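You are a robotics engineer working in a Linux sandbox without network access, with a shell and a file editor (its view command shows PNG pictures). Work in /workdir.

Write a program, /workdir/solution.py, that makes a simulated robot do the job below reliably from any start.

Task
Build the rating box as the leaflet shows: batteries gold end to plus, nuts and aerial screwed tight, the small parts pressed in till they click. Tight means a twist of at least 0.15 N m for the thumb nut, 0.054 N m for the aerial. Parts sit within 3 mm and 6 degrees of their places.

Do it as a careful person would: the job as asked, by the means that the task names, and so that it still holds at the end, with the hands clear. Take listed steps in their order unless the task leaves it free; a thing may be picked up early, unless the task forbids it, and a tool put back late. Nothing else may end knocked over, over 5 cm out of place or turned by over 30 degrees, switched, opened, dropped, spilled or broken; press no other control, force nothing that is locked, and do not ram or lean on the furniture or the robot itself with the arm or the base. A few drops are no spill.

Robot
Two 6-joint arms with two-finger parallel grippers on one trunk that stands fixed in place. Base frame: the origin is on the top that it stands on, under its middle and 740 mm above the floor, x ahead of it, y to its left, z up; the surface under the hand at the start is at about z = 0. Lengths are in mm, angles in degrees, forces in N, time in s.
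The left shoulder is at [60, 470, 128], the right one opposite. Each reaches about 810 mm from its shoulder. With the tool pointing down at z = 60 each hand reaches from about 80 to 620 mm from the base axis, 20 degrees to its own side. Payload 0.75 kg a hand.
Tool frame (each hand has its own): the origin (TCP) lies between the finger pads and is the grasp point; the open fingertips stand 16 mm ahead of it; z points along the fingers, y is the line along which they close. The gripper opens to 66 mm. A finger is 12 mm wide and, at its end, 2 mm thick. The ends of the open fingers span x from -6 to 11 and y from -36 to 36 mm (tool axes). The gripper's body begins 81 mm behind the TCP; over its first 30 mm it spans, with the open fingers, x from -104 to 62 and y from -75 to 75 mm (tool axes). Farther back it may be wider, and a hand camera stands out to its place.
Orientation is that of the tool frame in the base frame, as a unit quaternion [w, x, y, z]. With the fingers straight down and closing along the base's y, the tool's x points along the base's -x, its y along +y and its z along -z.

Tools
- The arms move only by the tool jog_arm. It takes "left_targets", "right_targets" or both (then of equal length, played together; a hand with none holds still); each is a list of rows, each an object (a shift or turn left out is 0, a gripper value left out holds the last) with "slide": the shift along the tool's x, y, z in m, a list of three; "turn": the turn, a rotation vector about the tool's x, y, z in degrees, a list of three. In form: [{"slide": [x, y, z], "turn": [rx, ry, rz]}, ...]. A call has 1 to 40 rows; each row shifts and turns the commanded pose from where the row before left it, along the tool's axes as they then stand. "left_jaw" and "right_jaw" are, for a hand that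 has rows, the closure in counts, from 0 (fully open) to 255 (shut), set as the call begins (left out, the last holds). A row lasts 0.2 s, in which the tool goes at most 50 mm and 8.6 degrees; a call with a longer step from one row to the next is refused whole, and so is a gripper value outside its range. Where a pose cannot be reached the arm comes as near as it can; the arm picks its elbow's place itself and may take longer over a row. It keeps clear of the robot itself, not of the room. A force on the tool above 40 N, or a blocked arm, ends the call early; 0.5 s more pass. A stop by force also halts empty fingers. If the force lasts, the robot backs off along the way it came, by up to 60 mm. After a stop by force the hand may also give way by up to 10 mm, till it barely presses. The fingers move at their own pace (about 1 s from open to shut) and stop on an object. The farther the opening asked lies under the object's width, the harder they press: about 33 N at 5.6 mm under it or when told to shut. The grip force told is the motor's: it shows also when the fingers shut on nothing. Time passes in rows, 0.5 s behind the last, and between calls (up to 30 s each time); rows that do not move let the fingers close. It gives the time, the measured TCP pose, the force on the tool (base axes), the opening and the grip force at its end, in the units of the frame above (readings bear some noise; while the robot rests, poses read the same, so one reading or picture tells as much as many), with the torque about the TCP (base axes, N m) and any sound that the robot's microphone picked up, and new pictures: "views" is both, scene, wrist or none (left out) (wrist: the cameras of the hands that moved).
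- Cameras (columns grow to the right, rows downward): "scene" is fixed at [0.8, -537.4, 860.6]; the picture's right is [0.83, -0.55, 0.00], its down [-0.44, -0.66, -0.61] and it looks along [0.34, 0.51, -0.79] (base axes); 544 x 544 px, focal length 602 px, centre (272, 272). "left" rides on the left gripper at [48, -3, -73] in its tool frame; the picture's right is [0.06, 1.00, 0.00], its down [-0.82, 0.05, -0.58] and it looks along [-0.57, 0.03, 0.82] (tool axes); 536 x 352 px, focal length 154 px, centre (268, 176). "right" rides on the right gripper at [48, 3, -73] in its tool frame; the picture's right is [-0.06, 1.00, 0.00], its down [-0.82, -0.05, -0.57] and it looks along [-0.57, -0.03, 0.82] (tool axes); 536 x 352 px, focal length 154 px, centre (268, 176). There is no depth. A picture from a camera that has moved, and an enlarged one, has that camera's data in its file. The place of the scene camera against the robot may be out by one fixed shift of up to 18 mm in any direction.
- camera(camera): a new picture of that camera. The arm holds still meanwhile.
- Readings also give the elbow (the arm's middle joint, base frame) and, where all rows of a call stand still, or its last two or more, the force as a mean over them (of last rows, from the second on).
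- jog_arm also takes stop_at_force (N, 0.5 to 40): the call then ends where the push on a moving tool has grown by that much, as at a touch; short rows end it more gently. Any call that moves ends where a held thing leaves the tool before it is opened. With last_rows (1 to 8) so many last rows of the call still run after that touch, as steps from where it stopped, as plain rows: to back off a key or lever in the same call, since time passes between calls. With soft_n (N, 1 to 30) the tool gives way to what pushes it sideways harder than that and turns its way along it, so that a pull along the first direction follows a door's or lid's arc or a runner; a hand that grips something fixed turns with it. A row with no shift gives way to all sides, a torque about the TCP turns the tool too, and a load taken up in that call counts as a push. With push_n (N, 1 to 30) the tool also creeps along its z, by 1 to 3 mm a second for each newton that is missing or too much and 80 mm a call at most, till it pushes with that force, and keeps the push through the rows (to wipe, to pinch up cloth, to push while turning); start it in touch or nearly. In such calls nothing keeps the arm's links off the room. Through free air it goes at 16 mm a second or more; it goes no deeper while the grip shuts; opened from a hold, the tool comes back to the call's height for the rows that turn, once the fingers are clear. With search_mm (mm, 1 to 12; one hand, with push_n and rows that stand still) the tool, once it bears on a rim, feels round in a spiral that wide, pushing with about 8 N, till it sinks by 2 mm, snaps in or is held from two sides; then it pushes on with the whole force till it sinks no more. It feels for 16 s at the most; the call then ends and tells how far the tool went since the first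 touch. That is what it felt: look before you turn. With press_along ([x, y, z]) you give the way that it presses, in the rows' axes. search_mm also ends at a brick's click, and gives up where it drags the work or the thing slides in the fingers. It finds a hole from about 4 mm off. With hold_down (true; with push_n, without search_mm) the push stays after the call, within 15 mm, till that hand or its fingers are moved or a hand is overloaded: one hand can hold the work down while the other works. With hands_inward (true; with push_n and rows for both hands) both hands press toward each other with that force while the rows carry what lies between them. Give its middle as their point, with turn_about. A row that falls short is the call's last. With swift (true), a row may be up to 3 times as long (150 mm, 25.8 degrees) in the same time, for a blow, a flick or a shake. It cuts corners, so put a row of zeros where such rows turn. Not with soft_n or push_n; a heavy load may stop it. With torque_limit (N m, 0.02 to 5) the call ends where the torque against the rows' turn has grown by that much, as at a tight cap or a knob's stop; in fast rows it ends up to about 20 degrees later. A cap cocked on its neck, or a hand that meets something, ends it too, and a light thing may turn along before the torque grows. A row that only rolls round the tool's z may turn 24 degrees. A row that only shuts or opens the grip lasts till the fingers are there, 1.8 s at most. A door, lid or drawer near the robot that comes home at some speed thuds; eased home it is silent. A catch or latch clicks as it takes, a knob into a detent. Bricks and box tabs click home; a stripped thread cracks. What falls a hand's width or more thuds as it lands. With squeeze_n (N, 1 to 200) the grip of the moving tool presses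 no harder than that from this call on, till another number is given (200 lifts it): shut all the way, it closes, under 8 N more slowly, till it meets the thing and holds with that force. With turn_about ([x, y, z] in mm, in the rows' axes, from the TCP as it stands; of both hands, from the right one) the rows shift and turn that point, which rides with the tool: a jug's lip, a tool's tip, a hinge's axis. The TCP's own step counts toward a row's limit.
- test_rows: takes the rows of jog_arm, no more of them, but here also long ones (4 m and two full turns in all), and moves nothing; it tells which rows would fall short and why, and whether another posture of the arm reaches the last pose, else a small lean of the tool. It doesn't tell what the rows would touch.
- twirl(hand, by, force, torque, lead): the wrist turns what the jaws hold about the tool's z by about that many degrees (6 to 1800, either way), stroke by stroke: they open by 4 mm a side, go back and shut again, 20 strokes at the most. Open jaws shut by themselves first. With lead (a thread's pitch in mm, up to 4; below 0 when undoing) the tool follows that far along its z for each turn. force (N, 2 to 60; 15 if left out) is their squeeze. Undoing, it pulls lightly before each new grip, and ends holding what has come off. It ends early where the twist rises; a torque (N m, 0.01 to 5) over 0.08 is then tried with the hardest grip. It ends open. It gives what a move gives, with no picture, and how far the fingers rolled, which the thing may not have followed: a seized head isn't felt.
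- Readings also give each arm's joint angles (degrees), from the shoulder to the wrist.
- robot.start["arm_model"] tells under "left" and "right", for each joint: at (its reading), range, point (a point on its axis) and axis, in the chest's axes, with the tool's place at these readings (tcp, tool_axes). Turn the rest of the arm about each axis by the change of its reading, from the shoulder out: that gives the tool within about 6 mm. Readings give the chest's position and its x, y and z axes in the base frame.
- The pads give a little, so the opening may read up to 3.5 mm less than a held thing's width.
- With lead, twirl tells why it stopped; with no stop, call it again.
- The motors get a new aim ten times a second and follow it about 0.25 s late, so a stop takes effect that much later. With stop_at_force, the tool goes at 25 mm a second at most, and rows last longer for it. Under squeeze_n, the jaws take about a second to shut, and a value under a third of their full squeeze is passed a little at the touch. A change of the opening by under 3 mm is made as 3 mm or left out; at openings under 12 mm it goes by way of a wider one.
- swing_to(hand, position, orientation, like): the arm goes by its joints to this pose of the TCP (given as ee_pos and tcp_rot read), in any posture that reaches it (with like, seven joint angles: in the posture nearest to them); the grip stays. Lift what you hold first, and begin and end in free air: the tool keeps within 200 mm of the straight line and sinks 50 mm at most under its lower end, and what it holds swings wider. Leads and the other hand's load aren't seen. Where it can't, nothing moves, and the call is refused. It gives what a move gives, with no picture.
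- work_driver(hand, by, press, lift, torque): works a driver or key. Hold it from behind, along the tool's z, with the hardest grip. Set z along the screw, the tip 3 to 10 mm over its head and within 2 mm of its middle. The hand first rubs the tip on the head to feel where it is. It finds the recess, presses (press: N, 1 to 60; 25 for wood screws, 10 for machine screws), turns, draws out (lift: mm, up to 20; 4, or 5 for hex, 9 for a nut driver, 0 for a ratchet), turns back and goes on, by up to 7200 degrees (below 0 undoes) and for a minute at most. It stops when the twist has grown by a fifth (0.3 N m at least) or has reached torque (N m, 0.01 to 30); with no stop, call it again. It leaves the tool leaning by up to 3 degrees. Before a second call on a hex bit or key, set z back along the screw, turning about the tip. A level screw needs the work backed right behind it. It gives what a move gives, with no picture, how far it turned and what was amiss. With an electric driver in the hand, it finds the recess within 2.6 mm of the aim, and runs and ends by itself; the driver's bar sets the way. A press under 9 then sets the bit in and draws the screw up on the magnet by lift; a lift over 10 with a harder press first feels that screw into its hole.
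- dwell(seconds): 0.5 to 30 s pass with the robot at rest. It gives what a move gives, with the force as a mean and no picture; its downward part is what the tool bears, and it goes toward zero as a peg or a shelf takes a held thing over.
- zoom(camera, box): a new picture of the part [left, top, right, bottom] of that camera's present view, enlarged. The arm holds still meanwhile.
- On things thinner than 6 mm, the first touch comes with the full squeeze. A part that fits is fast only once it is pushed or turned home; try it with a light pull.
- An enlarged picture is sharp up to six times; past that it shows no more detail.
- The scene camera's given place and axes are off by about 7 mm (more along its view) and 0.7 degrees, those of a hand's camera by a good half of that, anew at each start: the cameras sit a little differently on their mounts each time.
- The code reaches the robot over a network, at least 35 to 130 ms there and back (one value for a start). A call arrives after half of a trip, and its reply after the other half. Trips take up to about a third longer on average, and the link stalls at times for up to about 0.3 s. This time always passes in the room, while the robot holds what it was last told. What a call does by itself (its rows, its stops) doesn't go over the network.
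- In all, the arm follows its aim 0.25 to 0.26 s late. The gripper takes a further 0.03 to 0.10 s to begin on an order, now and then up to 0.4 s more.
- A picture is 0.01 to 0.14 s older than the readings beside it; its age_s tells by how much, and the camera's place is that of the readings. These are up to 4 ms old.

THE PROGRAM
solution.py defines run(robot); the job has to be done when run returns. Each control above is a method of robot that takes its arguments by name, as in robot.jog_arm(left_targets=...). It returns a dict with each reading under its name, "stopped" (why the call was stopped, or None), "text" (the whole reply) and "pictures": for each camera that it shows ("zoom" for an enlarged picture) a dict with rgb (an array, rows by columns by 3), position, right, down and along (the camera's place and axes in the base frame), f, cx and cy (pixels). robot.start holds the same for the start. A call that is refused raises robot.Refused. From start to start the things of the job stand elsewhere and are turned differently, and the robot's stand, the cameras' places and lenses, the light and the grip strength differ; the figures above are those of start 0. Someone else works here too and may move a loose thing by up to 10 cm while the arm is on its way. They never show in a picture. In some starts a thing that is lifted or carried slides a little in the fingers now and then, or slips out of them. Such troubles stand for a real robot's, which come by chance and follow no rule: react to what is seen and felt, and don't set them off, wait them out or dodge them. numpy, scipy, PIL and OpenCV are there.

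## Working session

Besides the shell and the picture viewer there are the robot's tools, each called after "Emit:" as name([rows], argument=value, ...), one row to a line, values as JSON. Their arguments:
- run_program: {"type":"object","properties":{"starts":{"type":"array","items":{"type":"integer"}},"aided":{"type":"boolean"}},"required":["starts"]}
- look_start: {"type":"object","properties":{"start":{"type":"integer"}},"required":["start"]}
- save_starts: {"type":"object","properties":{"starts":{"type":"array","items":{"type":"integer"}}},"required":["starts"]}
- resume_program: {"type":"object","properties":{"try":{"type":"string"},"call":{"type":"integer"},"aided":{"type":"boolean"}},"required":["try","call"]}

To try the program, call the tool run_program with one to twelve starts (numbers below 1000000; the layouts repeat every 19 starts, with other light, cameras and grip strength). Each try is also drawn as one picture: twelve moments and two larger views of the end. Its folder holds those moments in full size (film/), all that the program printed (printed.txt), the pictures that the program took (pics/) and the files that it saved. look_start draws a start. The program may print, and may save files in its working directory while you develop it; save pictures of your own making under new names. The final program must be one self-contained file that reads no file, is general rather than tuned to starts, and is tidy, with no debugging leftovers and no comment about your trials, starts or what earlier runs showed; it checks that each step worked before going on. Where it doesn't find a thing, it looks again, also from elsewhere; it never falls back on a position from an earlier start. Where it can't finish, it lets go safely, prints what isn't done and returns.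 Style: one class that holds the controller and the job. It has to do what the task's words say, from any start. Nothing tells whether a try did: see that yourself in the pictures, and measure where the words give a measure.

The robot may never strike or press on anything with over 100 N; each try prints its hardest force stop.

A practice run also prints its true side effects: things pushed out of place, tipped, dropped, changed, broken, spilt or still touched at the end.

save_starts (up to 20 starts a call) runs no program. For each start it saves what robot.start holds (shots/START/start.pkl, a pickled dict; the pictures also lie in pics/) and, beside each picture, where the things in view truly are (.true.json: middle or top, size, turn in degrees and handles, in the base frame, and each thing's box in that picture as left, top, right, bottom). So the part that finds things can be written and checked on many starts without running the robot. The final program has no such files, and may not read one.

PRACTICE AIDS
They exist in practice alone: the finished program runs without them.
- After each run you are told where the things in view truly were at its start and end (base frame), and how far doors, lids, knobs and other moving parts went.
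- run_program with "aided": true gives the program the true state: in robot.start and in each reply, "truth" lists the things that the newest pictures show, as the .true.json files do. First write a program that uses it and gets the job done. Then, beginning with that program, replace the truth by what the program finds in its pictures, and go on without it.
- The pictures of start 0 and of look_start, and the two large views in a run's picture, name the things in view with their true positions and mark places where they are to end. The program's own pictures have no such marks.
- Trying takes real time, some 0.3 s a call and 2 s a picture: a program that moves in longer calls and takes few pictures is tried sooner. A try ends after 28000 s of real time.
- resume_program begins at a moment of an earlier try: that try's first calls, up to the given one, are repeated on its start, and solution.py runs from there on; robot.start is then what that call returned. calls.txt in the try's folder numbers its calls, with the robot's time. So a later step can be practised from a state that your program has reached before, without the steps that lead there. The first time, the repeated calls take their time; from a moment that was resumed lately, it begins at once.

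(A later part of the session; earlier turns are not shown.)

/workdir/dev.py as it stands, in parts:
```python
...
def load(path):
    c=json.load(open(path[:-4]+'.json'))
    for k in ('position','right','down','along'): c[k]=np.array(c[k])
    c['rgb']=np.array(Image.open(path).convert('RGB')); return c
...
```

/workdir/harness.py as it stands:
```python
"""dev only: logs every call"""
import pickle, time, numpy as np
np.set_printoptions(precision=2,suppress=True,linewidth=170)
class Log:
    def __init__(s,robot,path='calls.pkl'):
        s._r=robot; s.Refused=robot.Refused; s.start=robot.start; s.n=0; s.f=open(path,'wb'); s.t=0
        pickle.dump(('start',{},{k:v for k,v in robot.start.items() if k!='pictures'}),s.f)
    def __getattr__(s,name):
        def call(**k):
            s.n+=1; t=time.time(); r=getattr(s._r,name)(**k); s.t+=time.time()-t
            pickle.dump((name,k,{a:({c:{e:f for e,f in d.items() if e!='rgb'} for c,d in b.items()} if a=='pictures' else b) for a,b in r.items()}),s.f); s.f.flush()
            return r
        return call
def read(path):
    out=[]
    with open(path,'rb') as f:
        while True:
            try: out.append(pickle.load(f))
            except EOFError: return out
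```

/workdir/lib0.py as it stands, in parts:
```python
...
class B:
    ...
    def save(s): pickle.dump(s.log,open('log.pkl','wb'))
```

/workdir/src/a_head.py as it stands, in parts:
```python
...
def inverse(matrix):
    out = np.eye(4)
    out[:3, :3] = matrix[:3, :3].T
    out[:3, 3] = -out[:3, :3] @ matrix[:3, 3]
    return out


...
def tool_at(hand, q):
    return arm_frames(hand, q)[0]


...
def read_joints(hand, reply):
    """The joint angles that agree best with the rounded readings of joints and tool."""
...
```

View /workdir/v/a.png

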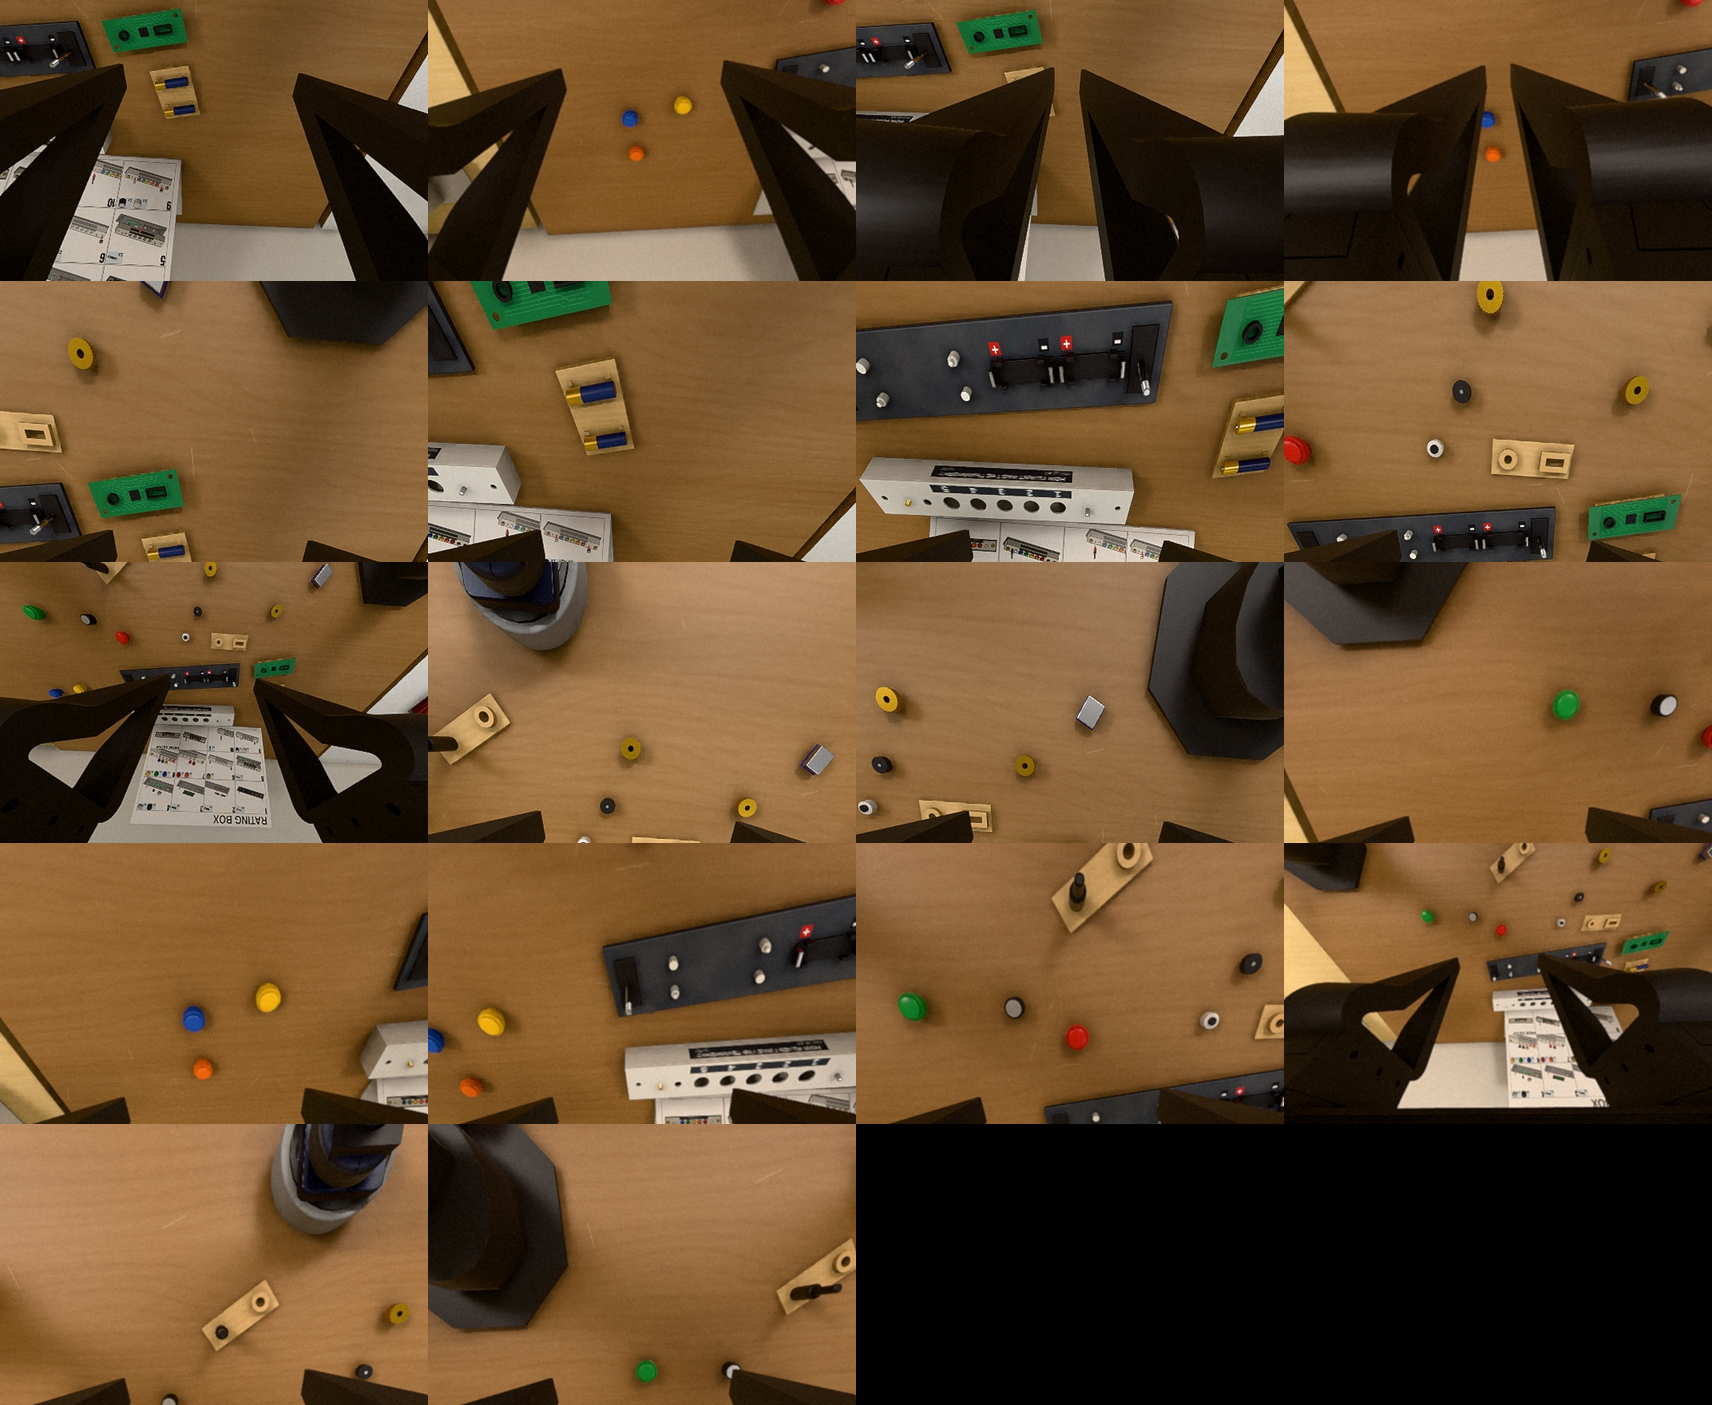

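Emit:
run_program(starts=[1,2,4,5,6,7,8,10,14,15,17,18], aided=true)

```text
start 1: the program ran to its end; ended at 61 s after 35 calls; force stops 0; side effects: none; picture: runs/014_start1/film.png
truly, at the start (base frame, mm): rating box chassis middle [321.0, -67.0, 33.0], turned -92.0 degrees; circuit board middle [206.0, 241.0, 22.0], turned -110.0 degrees; rating box hood middle [423.0, -17.0, 28.0], turned -92.0 degrees; battery middle [361.0, 235.0, 15.0], turned -116.0 degrees; battery middle [406.0, 213.0, 15.0], turned -116.0 degrees; radio module middle [489.0, 126.0, 8.0], turned -164.0 degrees; buzzer middle [241.0, 7.0, 8.0], turned 63.0 degrees; thumb nut middle [87.0, -34.0, 9.0], turned -54.0 degrees; thumb nut middle [178.0, 0.0, 9.0], turned -150.0 degrees; red push button middle [247.0, -376.0, 12.0], turned 155.0 degrees; orange push button middle [189.0, -159.0, 12.0], turned 32.0 degrees; yellow push button middle [204.0, -102.0, 12.0], turned 133.0 degrees; green push button middle [348.0, -508.0, 12.0], turned 175.0 degrees; blue push button middle [468.0, -226.0, 12.0], turned -8.0 degrees; volume knob middle [418.0, -228.0, 9.0], turned -152.0 degrees; lamp lens middle [276.0, -475.0, 10.0], turned 166.0 degrees
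truly, at the end (base frame, mm): rating box chassis middle [321.0, -67.0, 33.0], turned -92.0 degrees; circuit board middle [206.0, 241.0, 22.0], turned -110.0 degrees; rating box hood middle [423.0, -17.0, 28.0], turned -92.0 degrees; battery middle [361.0, 235.0, 15.0], turned -116.0 degrees; battery middle [406.0, 213.0, 15.0], turned -116.0 degrees; radio module middle [489.0, 126.0, 8.0], turned -164.0 degrees; buzzer middle [241.0, 7.0, 8.0], turned 63.0 degrees; thumb nut middle [87.0, -34.0, 9.0], turned -54.0 degrees; thumb nut middle [178.0, 0.0, 9.0], turned -150.0 degrees; red push button middle [247.0, -376.0, 12.0], turned 155.0 degrees; orange push button middle [189.0, -159.0, 12.0], turned 32.0 degrees; yellow push button middle [204.0, -102.0, 12.0], turned 133.0 degrees; green push button middle [348.0, -508.0, 12.0], turned 175.0 degrees; blue push button middle [468.0, -226.0, 12.0], turned -8.0 degrees; volume knob middle [418.0, -228.0, 9.0], turned -152.0 degrees; lamp lens middle [276.0, -475.0, 10.0], turned 166.0 degrees

start 2: the program ran to its end; ended at 61 s after 35 calls; force stops 0; side effects: none; picture: runs/014_start2/film.png
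truly, at the start (base frame, mm): rating box chassis middle [296.0, 46.0, 33.0], turned 90.0 degrees; circuit board middle [232.0, 347.0, 22.0], turned -108.0 degrees; rating box hood middle [393.0, 8.0, 28.0], turned 89.0 degrees; battery middle [373.0, 258.0, 15.0], turned -94.0 degrees; battery middle [423.0, 255.0, 15.0], turned -94.0 degrees; radio module middle [356.0, 328.0, 8.0], turned 180.0 degrees; buzzer middle [468.0, 161.0, 8.0], turned 106.0 degrees; thumb nut middle [134.0, -181.0, 9.0], turned -107.0 degrees; thumb nut middle [282.0, -194.0, 9.0], turned -138.0 degrees; red push button middle [337.0, -233.0, 12.0], turned 146.0 degrees; orange push button middle [92.0, -297.0, 12.0], turned 159.0 degrees; yellow push button middle [410.0, -228.0, 12.0], turned 18.0 degrees; green push button middle [196.0, 2.0, 12.0], turned -51.0 degrees; blue push button middle [503.0, -268.0, 12.0], turned 147.0 degrees; volume knob middle [312.0, -350.0, 9.0], turned 124.0 degrees; lamp lens middle [226.0, -312.0, 10.0], turned 95.0 degrees
truly, at the end (base frame, mm): rating box chassis middle [296.0, 46.0, 33.0], turned 90.0 degrees; circuit board middle [232.0, 347.0, 22.0], turned -108.0 degrees; rating box hood middle [393.0, 8.0, 28.0], turned 89.0 degrees; battery middle [373.0, 258.0, 15.0], turned -94.0 degrees; battery middle [423.0, 255.0, 15.0], turned -94.0 degrees; radio module middle [356.0, 328.0, 8.0], turned 180.0 degrees; buzzer middle [468.0, 161.0, 8.0], turned 106.0 degrees; thumb nut middle [134.0, -181.0, 9.0], turned -107.0 degrees; thumb nut middle [282.0, -194.0, 9.0], turned -138.0 degrees; red push button middle [337.0, -233.0, 12.0], turned 146.0 degrees; orange push button middle [92.0, -297.0, 12.0], turned 159.0 degrees; yellow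 push button middle [410.0, -228.0, 12.0], turned 18.0 degrees; green push button middle [196.0, 2.0, 12.0], turned -51.0 degrees; blue push button middle [503.0, -268.0, 12.0], turned 147.0 degrees; volume knob middle [312.0, -350.0, 9.0], turned 124.0 degrees; lamp lens middle [226.0, -312.0, 10.0], turned 95.0 degrees

start 4: the program ran to its end; ended at 62 s after 35 calls; force stops 0; side effects: none; picture: runs/014_start4/film.png
truly, at the start (base frame, mm): rating box chassis middle [241.0, -2.0, 33.0], turned -88.0 degrees; circuit board middle [174.0, 294.0, 22.0], turned -122.0 degrees; rating box hood middle [397.0, -5.0, 28.0], turned -93.0 degrees; battery middle [286.0, 302.0, 15.0], turned -114.0 degrees; battery middle [331.0, 282.0, 15.0], turned -114.0 degrees; radio module middle [117.0, -35.0, 8.0], turned -144.0 degrees; buzzer middle [423.0, 261.0, 8.0], turned -76.0 degrees; thumb nut middle [47.0, 130.0, 9.0], turned 24.0 degrees; thumb nut middle [66.0, -76.0, 9.0], turned -93.0 degrees; red push button middle [224.0, -254.0, 12.0], turned 176.0 degrees; orange push button middle [386.0, -254.0, 12.0], turned -131.0 degrees; yellow push button middle [7.0, -115.0, 12.0], turned 88.0 degrees; green push button middle [161.0, -349.0, 12.0], turned -29.0 degrees; blue push button middle [250.0, -361.0, 12.0], turned -5.0 degrees; volume knob middle [-3.0, 119.0, 9.0], turned -178.0 degrees; lamp lens middle [342.0, -34.0, 10.0], turned 6.0 degrees
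truly, at the end (base frame, mm): rating box chassis middle [241.0, -2.0, 33.0], turned -88.0 degrees; circuit board middle [174.0, 294.0, 22.0], turned -122.0 degrees; rating box hood middle [397.0, -5.0, 28.0], turned -93.0 degrees; battery middle [286.0, 302.0, 15.0], turned -114.0 degrees; battery middle [331.0, 282.0, 15.0], turned -114.0 degrees; radio module middle [117.0, -35.0, 8.0], turned -144.0 degrees; buzzer middle [423.0, 261.0, 8.0], turned -76.0 degrees; thumb nut middle [47.0, 130.0, 9.0], turned 24.0 degrees; thumb nut middle [66.0, -76.0, 9.0], turned -93.0 degrees; red push button middle [224.0, -254.0, 12.0], turned 176.0 degrees; orange push button middle [386.0, -254.0, 12.0], turned -131.0 degrees; yellow push button middle [7.0, -115.0, 12.0], turned 88.0 degrees; green push button middle [161.0, -349.0, 12.0], turned -29.0 degrees; blue push button middle [250.0, -361.0, 12.0], turned -5.0 degrees; volume knob middle [-3.0, 119.0, 9.0], turned -178.0 degrees; lamp lens middle [342.0, -34.0, 10.0], turned 6.0 degrees

start 5: the program crashed; ended at 0 s after 1 calls; force stops 0; side effects: none; picture: runs/014_start5/film.png
truly, at the start (base frame, mm): rating box chassis middle [340.0, -39.0, 33.0], turned -90.0 degrees; circuit board middle [148.0, 224.0, 22.0], turned -124.0 degrees; rating box hood middle [440.0, -80.0, 28.0], turned -90.0 degrees; battery middle [349.0, 230.0, 15.0], turned -94.0 degrees; battery middle [399.0, 227.0, 15.0], turned -94.0 degrees; radio module middle [220.0, -37.0, 8.0], turned 165.0 degrees; buzzer middle [328.0, 163.0, 8.0], turned -149.0 degrees; thumb nut middle [272.0, -309.0, 9.0], turned -178.0 degrees; thumb nut middle [215.0, -150.0, 9.0], turned 7.0 degrees; red push button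 middle [457.0, -400.0, 12.0], turned 101.0 degrees; orange push button middle [87.0, -335.0, 12.0], turned -73.0 degrees; yellow push button middle [440.0, -312.0, 12.0], turned 131.0 degrees; green push button middle [277.0, -438.0, 12.0], turned -136.0 degrees; blue push button middle [454.0, -471.0, 12.0], turned 11.0 degrees; volume knob middle [359.0, -387.0, 9.0], turned -159.0 degrees; lamp lens middle [156.0, -61.0, 10.0], turned -112.0 degrees
truly, at the end (base frame, mm): rating box chassis middle [340.0, -39.0, 33.0], turned -90.0 degrees; circuit board middle [148.0, 224.0, 22.0], turned -124.0 degrees; rating box hood middle [440.0, -80.0, 28.0], turned -90.0 degrees; battery middle [349.0, 230.0, 15.0], turned -94.0 degrees; battery middle [399.0, 227.0, 15.0], turned -94.0 degrees; radio module middle [220.0, -37.0, 8.0], turned 165.0 degrees; buzzer middle [328.0, 163.0, 8.0], turned -149.0 degrees; thumb nut middle [272.0, -309.0, 9.0], turned -178.0 degrees; thumb nut middle [215.0, -150.0, 9.0], turned 7.0 degrees; red push button middle [457.0, -400.0, 12.0], turned 101.0 degrees; orange push button middle [87.0, -335.0, 12.0], turned -73.0 degrees; yellow push button middle [440.0, -312.0, 12.0], turned 131.0 degrees; green push button middle [277.0, -438.0, 12.0], turned -136.0 degrees; blue push button middle [454.0, -471.0, 12.0], turned 11.0 degrees; volume knob middle [359.0, -387.0, 9.0], turned -159.0 degrees; lamp lens middle [156.0, -61.0, 10.0], turned -112.0 degrees
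Traceback (most recent call last):
  File "solution.py", line 19, in run
    far({h:park(h) for h in SIDE})
    ~~~^^^^^^^^^^^^^^^^^^^^^^^^^^^
  File "solution.py", line 17, in far
    last=robot.jog_arm(**k)
  File "/workdir/harness.py", line 10, in call
    s.n+=1; t=time.time(); r=getattr(s._r,name)(**k); s.t+=time.time()-t
                             ~~~~~~~~~~~~~~~~~~^^^^^
Refused: the rows must be a list of 1 to 40 entries

start 6: the program ran to its end; ended at 63 s after 35 calls; force stops 0; side effects: none; picture: runs/014_start6/film.png
truly, at the start (base frame, mm): rating box chassis middle [211.0, 63.0, 33.0], turned 96.0 degrees; circuit board middle [33.0, 296.0, 22.0], turned -67.0 degrees; rating box hood middle [331.0, 32.0, 28.0], turned -92.0 degrees; battery middle [242.0, 342.0, 15.0], turned -107.0 degrees; battery middle [290.0, 327.0, 15.0], turned -107.0 degrees; radio module middle [113.0, 66.0, 8.0], turned -152.0 degrees; buzzer middle [360.0, 285.0, 8.0], turned 86.0 degrees; thumb nut middle [77.0, -72.0, 9.0], turned 113.0 degrees; thumb nut middle [84.0, -5.0, 9.0], turned -18.0 degrees; red push button middle [213.0, -243.0, 12.0], turned 68.0 degrees; orange push button middle [301.0, -370.0, 12.0], turned 64.0 degrees; yellow push button middle [290.0, -171.0, 12.0], turned -10.0 degrees; green push button middle [135.0, -305.0, 12.0], turned 79.0 degrees; blue push button middle [78.0, -289.0, 12.0], turned -47.0 degrees; volume knob middle [261.0, -294.0, 9.0], turned 141.0 degrees; lamp lens middle [372.0, -216.0, 10.0], turned -147.0 degrees
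truly, at the end (base frame, mm): rating box chassis middle [211.0, 63.0, 33.0], turned 96.0 degrees; circuit board middle [33.0, 296.0, 22.0], turned -67.0 degrees; rating box hood middle [331.0, 32.0, 28.0], turned -92.0 degrees; battery middle [242.0, 342.0, 15.0], turned -107.0 degrees; battery middle [290.0, 327.0, 15.0], turned -107.0 degrees; radio module middle [113.0, 66.0, 8.0], turned -152.0 degrees; buzzer middle [360.0, 285.0, 8.0], turned 86.0 degrees; thumb nut middle [77.0, -72.0, 9.0], turned 113.0 degrees; thumb nut middle [84.0, -5.0, 9.0], turned -18.0 degrees; red push button middle [213.0, -243.0, 12.0], turned 68.0 degrees; orange push button middle [301.0, -370.0, 12.0], turned 64.0 degrees; yellow push button middle [290.0, -171.0, 12.0], turned -10.0 degrees; green push button middle [135.0, -305.0, 12.0], turned 79.0 degrees; blue push button middle [78.0, -289.0, 12.0], turned -47.0 degrees; volume knob middle [261.0, -294.0, 9.0], turned 141.0 degrees; lamp lens middle [372.0, -216.0, 10.0], turned -147.0 degrees

start 7: the program ran to its end; ended at 61 s after 35 calls; force stops 0; side effects: none; picture: runs/014_start7/film.png
truly, at the start (base frame, mm): rating box chassis middle [346.0, 82.0, 33.0], turned -96.0 degrees; circuit board middle [307.0, 442.0, 22.0], turned -93.0 degrees; rating box hood middle [479.0, 155.0, 28.0], turned 92.0 degrees; battery middle [369.0, 382.0, 15.0], turned -87.0 degrees; battery middle [419.0, 384.0, 15.0], turned -87.0 degrees; radio module middle [91.0, 264.0, 8.0], turned -21.0 degrees; buzzer middle [418.0, 486.0, 8.0], turned 154.0 degrees; thumb nut middle [164.0, 205.0, 9.0], turned -56.0 degrees; thumb nut middle [428.0, -171.0, 9.0], turned -111.0 degrees; red push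 button middle [295.0, -329.0, 12.0], turned 81.0 degrees; orange push button middle [488.0, -170.0, 12.0], turned 125.0 degrees; yellow push button middle [475.0, -80.0, 12.0], turned -115.0 degrees; green push button middle [332.0, -214.0, 12.0], turned -81.0 degrees; blue push button middle [239.0, 139.0, 12.0], turned -123.0 degrees; volume knob middle [242.0, -224.0, 9.0], turned -116.0 degrees; lamp lens middle [230.0, -8.0, 10.0], turned 21.0 degrees
truly, at the end (base frame, mm): rating box chassis middle [346.0, 82.0, 33.0], turned -96.0 degrees; circuit board middle [307.0, 442.0, 22.0], turned -93.0 degrees; rating box hood middle [479.0, 155.0, 28.0], turned 92.0 degrees; battery middle [369.0, 382.0, 15.0], turned -87.0 degrees; battery middle [419.0, 384.0, 15.0], turned -87.0 degrees; radio module middle [91.0, 264.0, 8.0], turned -21.0 degrees; buzzer middle [418.0, 486.0, 8.0], turned 154.0 degrees; thumb nut middle [164.0, 205.0, 9.0], turned -56.0 degrees; thumb nut middle [428.0, -171.0, 9.0], turned -111.0 degrees; red push button middle [295.0, -329.0, 12.0], turned 81.0 degrees; orange push button middle [488.0, -170.0, 12.0], turned 125.0 degrees; yellow push button middle [475.0, -80.0, 12.0], turned -115.0 degrees; green push button middle [332.0, -214.0, 12.0], turned -81.0 degrees; blue push button middle [239.0, 139.0, 12.0], turned -123.0 degrees; volume knob middle [242.0, -224.0, 9.0], turned -116.0 degrees; lamp lens middle [230.0, -8.0, 10.0], turned 21.0 degrees

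start 8: the program ran to its end; ended at 64 s after 35 calls; force stops 0; side effects: none; picture: runs/014_start8/film.png
truly, at the start (base frame, mm): rating box chassis middle [327.0, -10.0, 33.0], turned -89.0 degrees; circuit board middle [170.0, 259.0, 22.0], turned -69.0 degrees; rating box hood middle [447.0, -172.0, 28.0], turned -77.0 degrees; battery middle [356.0, 240.0, 15.0], turned -89.0 degrees; battery middle [406.0, 241.0, 15.0], turned -89.0 degrees; radio module middle [175.0, -135.0, 8.0], turned -90.0 degrees; buzzer middle [283.0, 234.0, 8.0], turned 122.0 degrees; thumb nut middle [146.0, 53.0, 9.0], turned -60.0 degrees; thumb nut middle [477.0, 122.0, 9.0], turned -56.0 degrees; red push button middle [129.0, -174.0, 12.0], turned 89.0 degrees; orange push button middle [274.0, -366.0, 12.0], turned 65.0 degrees; yellow push button middle [92.0, -341.0, 12.0], turned 15.0 degrees; green push button middle [44.0, -280.0, 12.0], turned 150.0 degrees; blue push button middle [202.0, -49.0, 12.0], turned -36.0 degrees; volume knob middle [428.0, 115.0, 9.0], turned 54.0 degrees; lamp lens middle [86.0, -139.0, 10.0], turned 64.0 degrees
truly, at the end (base frame, mm): rating box chassis middle [327.0, -10.0, 33.0], turned -89.0 degrees; circuit board middle [170.0, 259.0, 22.0], turned -69.0 degrees; rating box hood middle [447.0, -172.0, 28.0], turned -77.0 degrees; battery middle [356.0, 240.0, 15.0], turned -89.0 degrees; battery middle [406.0, 241.0, 15.0], turned -89.0 degrees; radio module middle [175.0, -135.0, 8.0], turned -90.0 degrees; buzzer middle [283.0, 234.0, 8.0], turned 122.0 degrees; thumb nut middle [146.0, 53.0, 9.0], turned -60.0 degrees; thumb nut middle [477.0, 122.0, 9.0], turned -56.0 degrees; red push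 button middle [129.0, -174.0, 12.0], turned 89.0 degrees; orange push button middle [274.0, -366.0, 12.0], turned 65.0 degrees; yellow push button middle [92.0, -341.0, 12.0], turned 15.0 degrees; green push button middle [44.0, -280.0, 12.0], turned 150.0 degrees; blue push button middle [202.0, -49.0, 12.0], turned -36.0 degrees; volume knob middle [428.0, 115.0, 9.0], turned 54.0 degrees; lamp lens middle [86.0, -139.0, 10.0], turned 64.0 degrees

start 10: the program crashed; ended at 0 s after 1 calls; force stops 0; side effects: none; picture: runs/014_start10/film.png
truly, at the start (base frame, mm): rating box chassis middle [360.0, -35.0, 33.0], turned -95.0 degrees; circuit board middle [228.0, 239.0, 22.0], turned -108.0 degrees; rating box hood middle [511.0, -85.0, 28.0], turned -89.0 degrees; battery middle [389.0, 202.0, 15.0], turned -59.0 degrees; battery middle [432.0, 228.0, 15.0], turned -59.0 degrees; radio module middle [525.0, 114.0, 8.0], turned -43.0 degrees; buzzer middle [235.0, -88.0, 8.0], turned 102.0 degrees; thumb nut middle [191.0, -180.0, 9.0], turned 117.0 degrees; thumb nut middle [263.0, -149.0, 9.0], turned -154.0 degrees; red push button middle [122.0, -274.0, 12.0], turned -114.0 degrees; orange push button middle [321.0, -445.0, 12.0], turned -177.0 degrees; yellow push button middle [498.0, -367.0, 12.0], turned 129.0 degrees; green push button middle [275.0, -391.0, 12.0], turned 45.0 degrees; blue push button middle [555.0, -402.0, 12.0], turned -106.0 degrees; volume knob middle [253.0, -340.0, 9.0], turned -153.0 degrees; lamp lens middle [381.0, -384.0, 10.0], turned -159.0 degrees
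truly, at the end (base frame, mm): rating box chassis middle [360.0, -35.0, 33.0], turned -95.0 degrees; circuit board middle [228.0, 239.0, 22.0], turned -108.0 degrees; rating box hood middle [511.0, -85.0, 28.0], turned -89.0 degrees; battery middle [389.0, 202.0, 15.0], turned -59.0 degrees; battery middle [432.0, 228.0, 15.0], turned -59.0 degrees; radio module middle [525.0, 114.0, 8.0], turned -43.0 degrees; buzzer middle [235.0, -88.0, 8.0], turned 102.0 degrees; thumb nut middle [191.0, -180.0, 9.0], turned 117.0 degrees; thumb nut middle [263.0, -149.0, 9.0], turned -154.0 degrees; red push button middle [122.0, -274.0, 12.0], turned -114.0 degrees; orange push button middle [321.0, -445.0, 12.0], turned -177.0 degrees; yellow push button middle [498.0, -367.0, 12.0], turned 129.0 degrees; green push button middle [275.0, -391.0, 12.0], turned 45.0 degrees; blue push button middle [555.0, -402.0, 12.0], turned -106.0 degrees; volume knob middle [253.0, -340.0, 9.0], turned -153.0 degrees; lamp lens middle [381.0, -384.0, 10.0], turned -159.0 degrees
Traceback (most recent call last):
  File "solution.py", line 19, in run
    far({h:park(h) for h in SIDE})
    ~~~^^^^^^^^^^^^^^^^^^^^^^^^^^^
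  File "solution.py", line 17, in far
    last=robot.jog_arm(**k)
  File "/workdir/harness.py", line 10, in call
    s.n+=1; t=time.time(); r=getattr(s._r,name)(**k); s.t+=time.time()-t
                             ~~~~~~~~~~~~~~~~~~^^^^^
Refused: the rows must be a list of 1 to 40 entries

start 14: the program crashed; ended at 0 s after 1 calls; force stops 0; side effects: none; picture: runs/014_start14/film.png
truly, at the start (base frame, mm): rating box chassis middle [362.0, 137.0, 33.0], turned -88.0 degrees; circuit board middle [207.0, 428.0, 22.0], turned -95.0 degrees; rating box hood middle [485.0, 165.0, 28.0], turned 89.0 degrees; battery middle [426.0, 419.0, 15.0], turned -119.0 degrees; battery middle [470.0, 395.0, 15.0], turned -119.0 degrees; radio module middle [191.0, 107.0, 8.0], turned 126.0 degrees; buzzer middle [109.0, 41.0, 8.0], turned -12.0 degrees; thumb nut middle [85.0, 182.0, 9.0], turned -146.0 degrees; thumb nut middle [250.0, 17.0, 9.0], turned -140.0 degrees; red push button middle [208.0, -289.0, 12.0], turned -73.0 degrees; orange push button middle [384.0, -112.0, 12.0], turned 6.0 degrees; yellow push button middle [538.0, -166.0, 12.0], turned -146.0 degrees; green push button middle [466.0, -160.0, 12.0], turned -98.0 degrees; blue push button middle [326.0, -80.0, 12.0], turned 165.0 degrees; volume knob middle [105.0, -61.0, 9.0], turned 140.0 degrees; lamp lens middle [273.0, -51.0, 10.0], turned 105.0 degrees
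truly, at the end (base frame, mm): rating box chassis middle [362.0, 137.0, 33.0], turned -88.0 degrees; circuit board middle [207.0, 428.0, 22.0], turned -95.0 degrees; rating box hood middle [485.0, 165.0, 28.0], turned 89.0 degrees; battery middle [426.0, 419.0, 15.0], turned -119.0 degrees; battery middle [470.0, 395.0, 15.0], turned -119.0 degrees; radio module middle [191.0, 107.0, 8.0], turned 126.0 degrees; buzzer middle [109.0, 41.0, 8.0], turned -12.0 degrees; thumb nut middle [85.0, 182.0, 9.0], turned -146.0 degrees; thumb nut middle [250.0, 17.0, 9.0], turned -140.0 degrees; red push button middle [208.0, -289.0, 12.0], turned -73.0 degrees; orange push button middle [384.0, -112.0, 12.0], turned 6.0 degrees; yellow push button middle [538.0, -166.0, 12.0], turned -146.0 degrees; green push button middle [466.0, -160.0, 12.0], turned -98.0 degrees; blue push button middle [326.0, -80.0, 12.0], turned 165.0 degrees; volume knob middle [105.0, -61.0, 9.0], turned 140.0 degrees; lamp lens middle [273.0, -51.0, 10.0], turned 105.0 degrees
Traceback (most recent call last):
  File "solution.py", line 19, in run
    far({h:park(h) for h in SIDE})
    ~~~^^^^^^^^^^^^^^^^^^^^^^^^^^^
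  File "solution.py", line 17, in far
    last=robot.jog_arm(**k)
  File "/workdir/harness.py", line 10, in call
    s.n+=1; t=time.time(); r=getattr(s._r,name)(**k); s.t+=time.time()-t
                             ~~~~~~~~~~~~~~~~~~^^^^^
Refused: the rows must be a list of 1 to 40 entries

start 15: the program ran to its end; ended at 61 s after 35 calls; force stops 0; side effects: none; picture: runs/014_start15/film.png
truly, at the start (base frame, mm): rating box chassis middle [340.0, -32.0, 33.0], turned 92.0 degrees; circuit board middle [247.0, 323.0, 22.0], turned -69.0 degrees; rating box hood middle [440.0, 70.0, 28.0], turned -90.0 degrees; battery middle [326.0, 287.0, 15.0], turned -95.0 degrees; battery middle [375.0, 283.0, 15.0], turned -95.0 degrees; radio module middle [474.0, 340.0, 8.0], turned 121.0 degrees; buzzer middle [497.0, 38.0, 8.0], turned -8.0 degrees; thumb nut middle [90.0, -51.0, 9.0], turned 145.0 degrees; thumb nut middle [139.0, 268.0, 9.0], turned -11.0 degrees; red push button middle [504.0, -170.0, 12.0], turned -60.0 degrees; orange push button middle [259.0, -126.0, 12.0], turned -83.0 degrees; yellow push button middle [149.0, -157.0, 12.0], turned 68.0 degrees; green push button middle [394.0, -284.0, 12.0], turned -178.0 degrees; blue push button middle [206.0, 15.0, 12.0], turned 53.0 degrees; volume knob middle [153.0, -300.0, 9.0], turned -134.0 degrees; lamp lens middle [217.0, 113.0, 10.0], turned 177.0 degrees
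truly, at the end (base frame, mm): rating box chassis middle [340.0, -32.0, 33.0], turned 92.0 degrees; circuit board middle [247.0, 323.0, 22.0], turned -69.0 degrees; rating box hood middle [440.0, 70.0, 28.0], turned -90.0 degrees; battery middle [326.0, 287.0, 15.0], turned -95.0 degrees; battery middle [375.0, 283.0, 15.0], turned -95.0 degrees; radio module middle [474.0, 340.0, 8.0], turned 121.0 degrees; buzzer middle [497.0, 38.0, 8.0], turned -8.0 degrees; thumb nut middle [90.0, -51.0, 9.0], turned 145.0 degrees; thumb nut middle [139.0, 268.0, 9.0], turned -11.0 degrees; red push button middle [504.0, -170.0, 12.0], turned -60.0 degrees; orange push button middle [259.0, -126.0, 12.0], turned -83.0 degrees; yellow push button middle [149.0, -157.0, 12.0], turned 68.0 degrees; green push button middle [394.0, -284.0, 12.0], turned -178.0 degrees; blue push button middle [206.0, 15.0, 12.0], turned 53.0 degrees; volume knob middle [153.0, -300.0, 9.0], turned -134.0 degrees; lamp lens middle [217.0, 113.0, 10.0], turned 177.0 degrees

start 17: the program crashed; ended at 0 s after 1 calls; force stops 0; side effects: none; picture: runs/014_start17/film.png
truly, at the start (base frame, mm): rating box chassis middle [359.0, 139.0, 33.0], turned -101.0 degrees; circuit board middle [275.0, 411.0, 22.0], turned -77.0 degrees; rating box hood middle [480.0, 79.0, 28.0], turned -90.0 degrees; battery middle [391.0, 404.0, 15.0], turned -83.0 degrees; battery middle [440.0, 410.0, 15.0], turned -83.0 degrees; buzzer middle [296.0, 509.0, 8.0], turned 62.0 degrees; thumb nut middle [202.0, -117.0, 9.0], turned 92.0 degrees; thumb nut middle [338.0, 378.0, 9.0], turned -90.0 degrees; red push button middle [188.0, -328.0, 12.0], turned -113.0 degrees; orange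 push button middle [561.0, -127.0, 12.0], turned -121.0 degrees; yellow push button middle [247.0, -236.0, 12.0], turned 115.0 degrees; green push button middle [395.0, -293.0, 12.0], turned 128.0 degrees; blue push button middle [180.0, -47.0, 12.0], turned 79.0 degrees; volume knob middle [271.0, -162.0, 9.0], turned 141.0 degrees; lamp lens middle [247.0, 86.0, 10.0], turned -68.0 degrees; aerial middle [333.0, -141.0, 42.0], turned 177.0 degrees
truly, at the end (base frame, mm): rating box chassis middle [359.0, 139.0, 33.0], turned -101.0 degrees; circuit board middle [275.0, 411.0, 22.0], turned -77.0 degrees; rating box hood middle [480.0, 79.0, 28.0], turned -90.0 degrees; battery middle [391.0, 404.0, 15.0], turned -83.0 degrees; battery middle [440.0, 410.0, 15.0], turned -83.0 degrees; buzzer middle [296.0, 509.0, 8.0], turned 62.0 degrees; thumb nut middle [202.0, -117.0, 9.0], turned 92.0 degrees; thumb nut middle [338.0, 378.0, 9.0], turned -90.0 degrees; red push button middle [188.0, -328.0, 12.0], turned -113.0 degrees; orange push button middle [561.0, -127.0, 12.0], turned -121.0 degrees; yellow push button middle [247.0, -236.0, 12.0], turned 115.0 degrees; green push button middle [395.0, -293.0, 12.0], turned 128.0 degrees; blue push button middle [180.0, -47.0, 12.0], turned 79.0 degrees; volume knob middle [271.0, -162.0, 9.0], turned 141.0 degrees; lamp lens middle [247.0, 86.0, 10.0], turned -68.0 degrees; aerial middle [333.0, -141.0, 42.0], turned 177.0 degrees
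Traceback (most recent call last):
  File "solution.py", line 19, in run
    far({h:park(h) for h in SIDE})
    ~~~^^^^^^^^^^^^^^^^^^^^^^^^^^^
  File "solution.py", line 17, in far
    last=robot.jog_arm(**k)
  File "/workdir/harness.py", line 10, in call
    s.n+=1; t=time.time(); r=getattr(s._r,name)(**k); s.t+=time.time()-t
                             ~~~~~~~~~~~~~~~~~~^^^^^
Refused: the rows must be a list of 1 to 40 entries

start 18: the program crashed; ended at 0 s after 1 calls; force stops 0; side effects: none; picture: runs/014_start18/film.png
truly, at the start (base frame, mm): rating box chassis middle [361.0, -28.0, 33.0], turned 97.0 degrees; circuit board middle [174.0, 254.0, 22.0], turned -88.0 degrees; rating box hood middle [481.0, 40.0, 28.0], turned -91.0 degrees; battery middle [461.0, 303.0, 15.0], turned -67.0 degrees; battery middle [507.0, 323.0, 15.0], turned -67.0 degrees; radio module middle [250.0, -88.0, 8.0], turned -166.0 degrees; buzzer middle [269.0, 313.0, 8.0], turned 88.0 degrees; thumb nut middle [335.0, 267.0, 9.0], turned 45.0 degrees; thumb nut middle [422.0, -248.0, 9.0], turned 172.0 degrees; red push button middle [540.0, -329.0, 12.0], turned -34.0 degrees; orange push button middle [92.0, -71.0, 12.0], turned -177.0 degrees; yellow push button middle [256.0, -324.0, 12.0], turned 149.0 degrees; green push button middle [490.0, -213.0, 12.0], turned -99.0 degrees; blue push button middle [165.0, 32.0, 12.0], turned 157.0 degrees; volume knob middle [131.0, -256.0, 9.0], turned -146.0 degrees; lamp lens middle [368.0, -466.0, 10.0], turned 179.0 degrees
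truly, at the end (base frame, mm): rating box chassis middle [361.0, -28.0, 33.0], turned 97.0 degrees; circuit board middle [174.0, 254.0, 22.0], turned -88.0 degrees; rating box hood middle [481.0, 40.0, 28.0], turned -91.0 degrees; battery middle [461.0, 303.0, 15.0], turned -67.0 degrees; battery middle [507.0, 323.0, 15.0], turned -67.0 degrees; radio module middle [250.0, -88.0, 8.0], turned -166.0 degrees; buzzer middle [269.0, 313.0, 8.0], turned 88.0 degrees; thumb nut middle [335.0, 267.0, 9.0], turned 45.0 degrees; thumb nut middle [422.0, -248.0, 9.0], turned 172.0 degrees; red push button middle [540.0, -329.0, 12.0], turned -34.0 degrees; orange push button middle [92.0, -71.0, 12.0], turned -177.0 degrees; yellow push button middle [256.0, -324.0, 12.0], turned 149.0 degrees; green push button middle [490.0, -213.0, 12.0], turned -99.0 degrees; blue push button middle [165.0, 32.0, 12.0], turned 157.0 degrees; volume knob middle [131.0, -256.0, 9.0], turned -146.0 degrees; lamp lens middle [368.0, -466.0, 10.0], turned 179.0 degrees
Traceback (most recent call last):
  File "solution.py", line 19, in run
    far({h:park(h) for h in SIDE})
    ~~~^^^^^^^^^^^^^^^^^^^^^^^^^^^
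  File "solution.py", line 17, in far
    last=robot.jog_arm(**k)
  File "/workdir/harness.py", line 10, in call
    s.n+=1; t=time.time(); r=getattr(s._r,name)(**k); s.t+=time.time()-t
                             ~~~~~~~~~~~~~~~~~~^^^^^
Refused: the rows must be a list of 1 to 40 entries
```

```bash
df -h /workdir | tail -1
```

```text
/dev/vda        252G  1.7G   80G   2% /
```

```bash
cd /workdir; cat > dev/data.py <<'E'
import sys; sys.path[:0]=['/workdir','/workdir/src']
import glob,json,pickle,numpy as np
from PIL import Image
from harness import read
def shots(run):
    """[(hand, reply with picture rgb, kind)] of a run, start pictures first"""
    C=read(run+'/calls.pkl'); files=sorted(glob.glob(run+'/pics/*.png')); out=[]
    st=C[0][2]
    for h in('left','right'):
        p=json.load(open(f'{run}/pics/000_{h}.json')); p['rgb']=np.array(Image.open(f'{run}/pics/000_{h}.png').convert('RGB')); out.append((h,st,p))
    files=[f for f in files if '/000_' not in f]; k=0
    for name,args,r in C[1:]:
        if name in('zoom','camera'):
            p=dict(list(r['pictures'].values())[0]); p['rgb']=np.array(Image.open(files[k]).convert('RGB')); k+=1; out.append((args['camera'],r,p))
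    return out
RUNS=['runs/013_start0']+[f'runs/014_start{s}' for s in(1,2,4,6,7,8,15)]
def sheet(ims,cols=2,out='v/a.png'):
    h=max(i.shape[0] for i in ims);w=max(i.shape[1] for i in ims); W=np.zeros((h*((len(ims)+cols-1)//cols),w*cols,3),np.uint8)
    for k,i in enumerate(ims): W[h*(k//cols):h*(k//cols)+i.shape[0],w*(k%cols):w*(k%cols)+i.shape[1]]=i
    Image.fromarray(W).save(out)
E
python3 - <<'E'
import sys; sys.path.insert(0,'dev')
from data import *
ims=[]
for r in RUNS[2:]:
    S=shots(r); ims+=[S[10][2]['rgb'],S[8][2]['rgb'],S[15][2]['rgb']]
print(S[8][1].keys(), len(S[8][1]['truth']))
import cv2
sheet([cv2.resize(i,None,fx=.8,fy=.8,interpolation=cv2.INTER_AREA) for i in ims],3)
E
```

```text
dict_keys(['stopped', 'text', '2.23 times; it has an f, cx and cy of its own', 'truth', 'pictures']) 16
```

View /workdir/v/a.png

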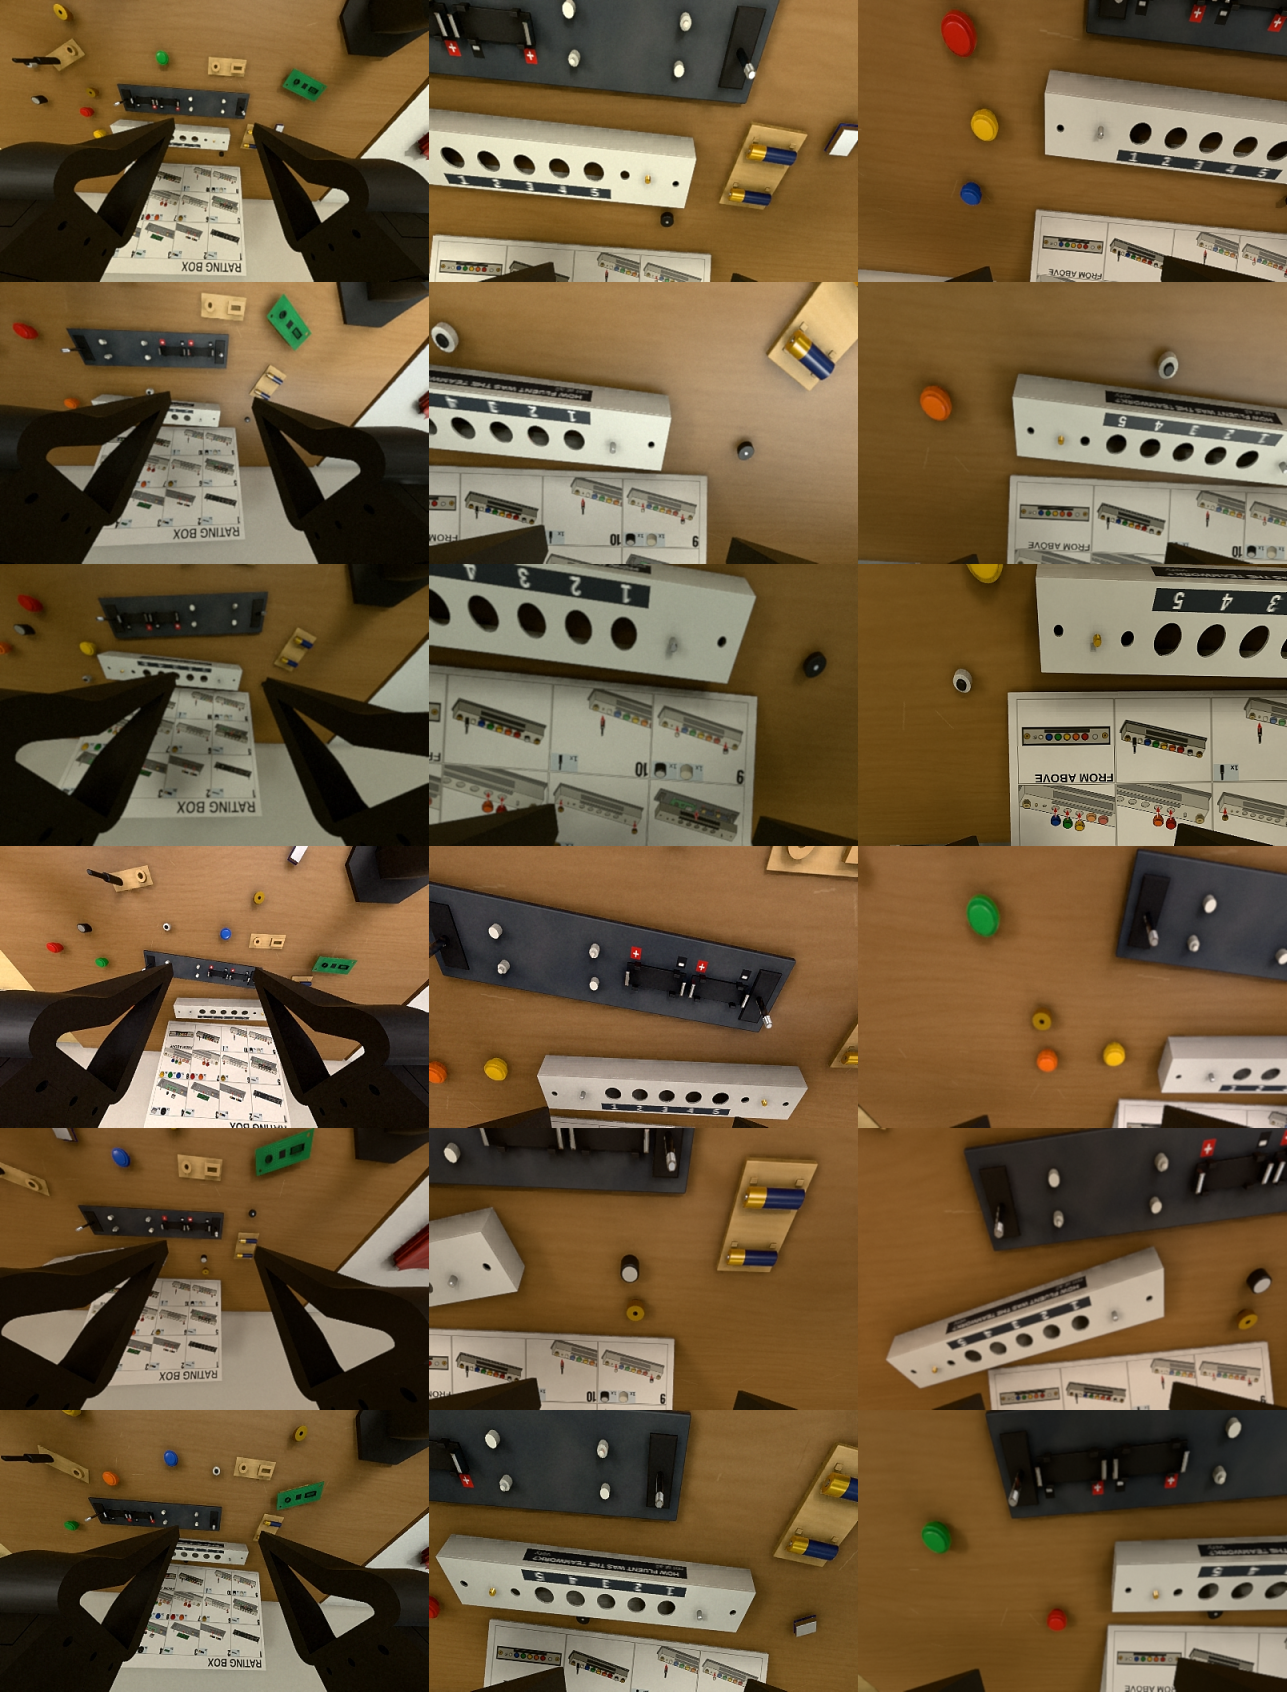

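```bash
cd /workdir; cat > dev/fing.py <<'E'
from data import *
from a_head import *
import cv2
from scipy.optimize import least_squares
np.set_printoptions(precision=2,suppress=True,linewidth=170)
def camT(c):
    U,_,V=np.linalg.svd(np.array([c['right'],c['down'],c['along']]).T); M=np.eye(4); M[:3,:3]=U@V; M[:3,3]=c['position']; return M
D=[];ims=[]
for r in RUNS:
    S=shots(r); C=read(r+'/calls.pkl'); ops=[c[2] for c in C if c[0]=='jog_arm']
    for k,h in enumerate(('left','right')):
        M=inverse(tool_at(h,read_joints(h,S[k][1])))@camT(S[k][2])
        print(r[9:],h,M[:3,3],M[:3,2],S[k][2]['f'],ops[1][h+'_opening'])
        D.append((h,M,[(S[2+k][2],ops[0][h+'_opening']),(S[4+k][2],ops[1][h+'_opening']),(S[k][2],S[k][1][h+'_opening'])]))
pickle.dump(D,open('dev/fing.pkl','wb'))
g=lambda i:(255*(i/255)**.55).astype(np.uint8)
sheet([g(D[k][2][j][0]['rgb']) for k in(5,8,10) for j in (0,1,2)],3)
E
cd /workdir; python3 dev/fing.py
```

```text
start0 left [ 47.08  -2.8  -72.85] [-0.57  0.03  0.82] 153.5 10.2
start0 right [ 47.86   2.87 -73.78] [-0.57 -0.03  0.82] 153.5 10.2
start1 left [ 48.37  -2.24 -73.23] [-0.57  0.04  0.82] 153.5 10.2
start1 right [ 47.97   2.87 -73.63] [-0.57 -0.03  0.82] 153.5 10.4
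start2 left [ 48.45  -3.38 -73.11] [-0.58  0.03  0.82] 153.5 10.7
start2 right [ 47.64   2.68 -73.69] [-0.58 -0.04  0.82] 153.5 10.2
start4 left [ 47.42  -3.49 -73.23] [-0.58  0.03  0.82] 153.5 10.4
start4 right [ 47.84   2.9  -73.6 ] [-0.58 -0.04  0.82] 153.5 9.3
start6 left [ 47.93  -1.95 -73.  ] [-0.57  0.03  0.82] 153.5 10.1
start6 right [ 47.95   2.77 -73.54] [-0.57 -0.03  0.82] 153.5 9.8
start7 left [ 48.44  -3.58 -73.23] [-0.57  0.04  0.82] 153.5 10.6
start7 right [ 47.47   2.69 -73.69] [-0.57 -0.03  0.82] 153.5 9.2
start8 left [ 47.07  -2.76 -73.25] [-0.57  0.04  0.82] 153.5 10.6
start8 right [ 47.59   3.   -73.42] [-0.57 -0.03  0.82] 153.5 10.4
start15 left [ 48.22  -3.24 -73.32] [-0.58  0.03  0.82] 153.5 9.8
start15 right [ 47.96   2.67 -73.43] [-0.58 -0.03  0.82] 153.5 10.4
```

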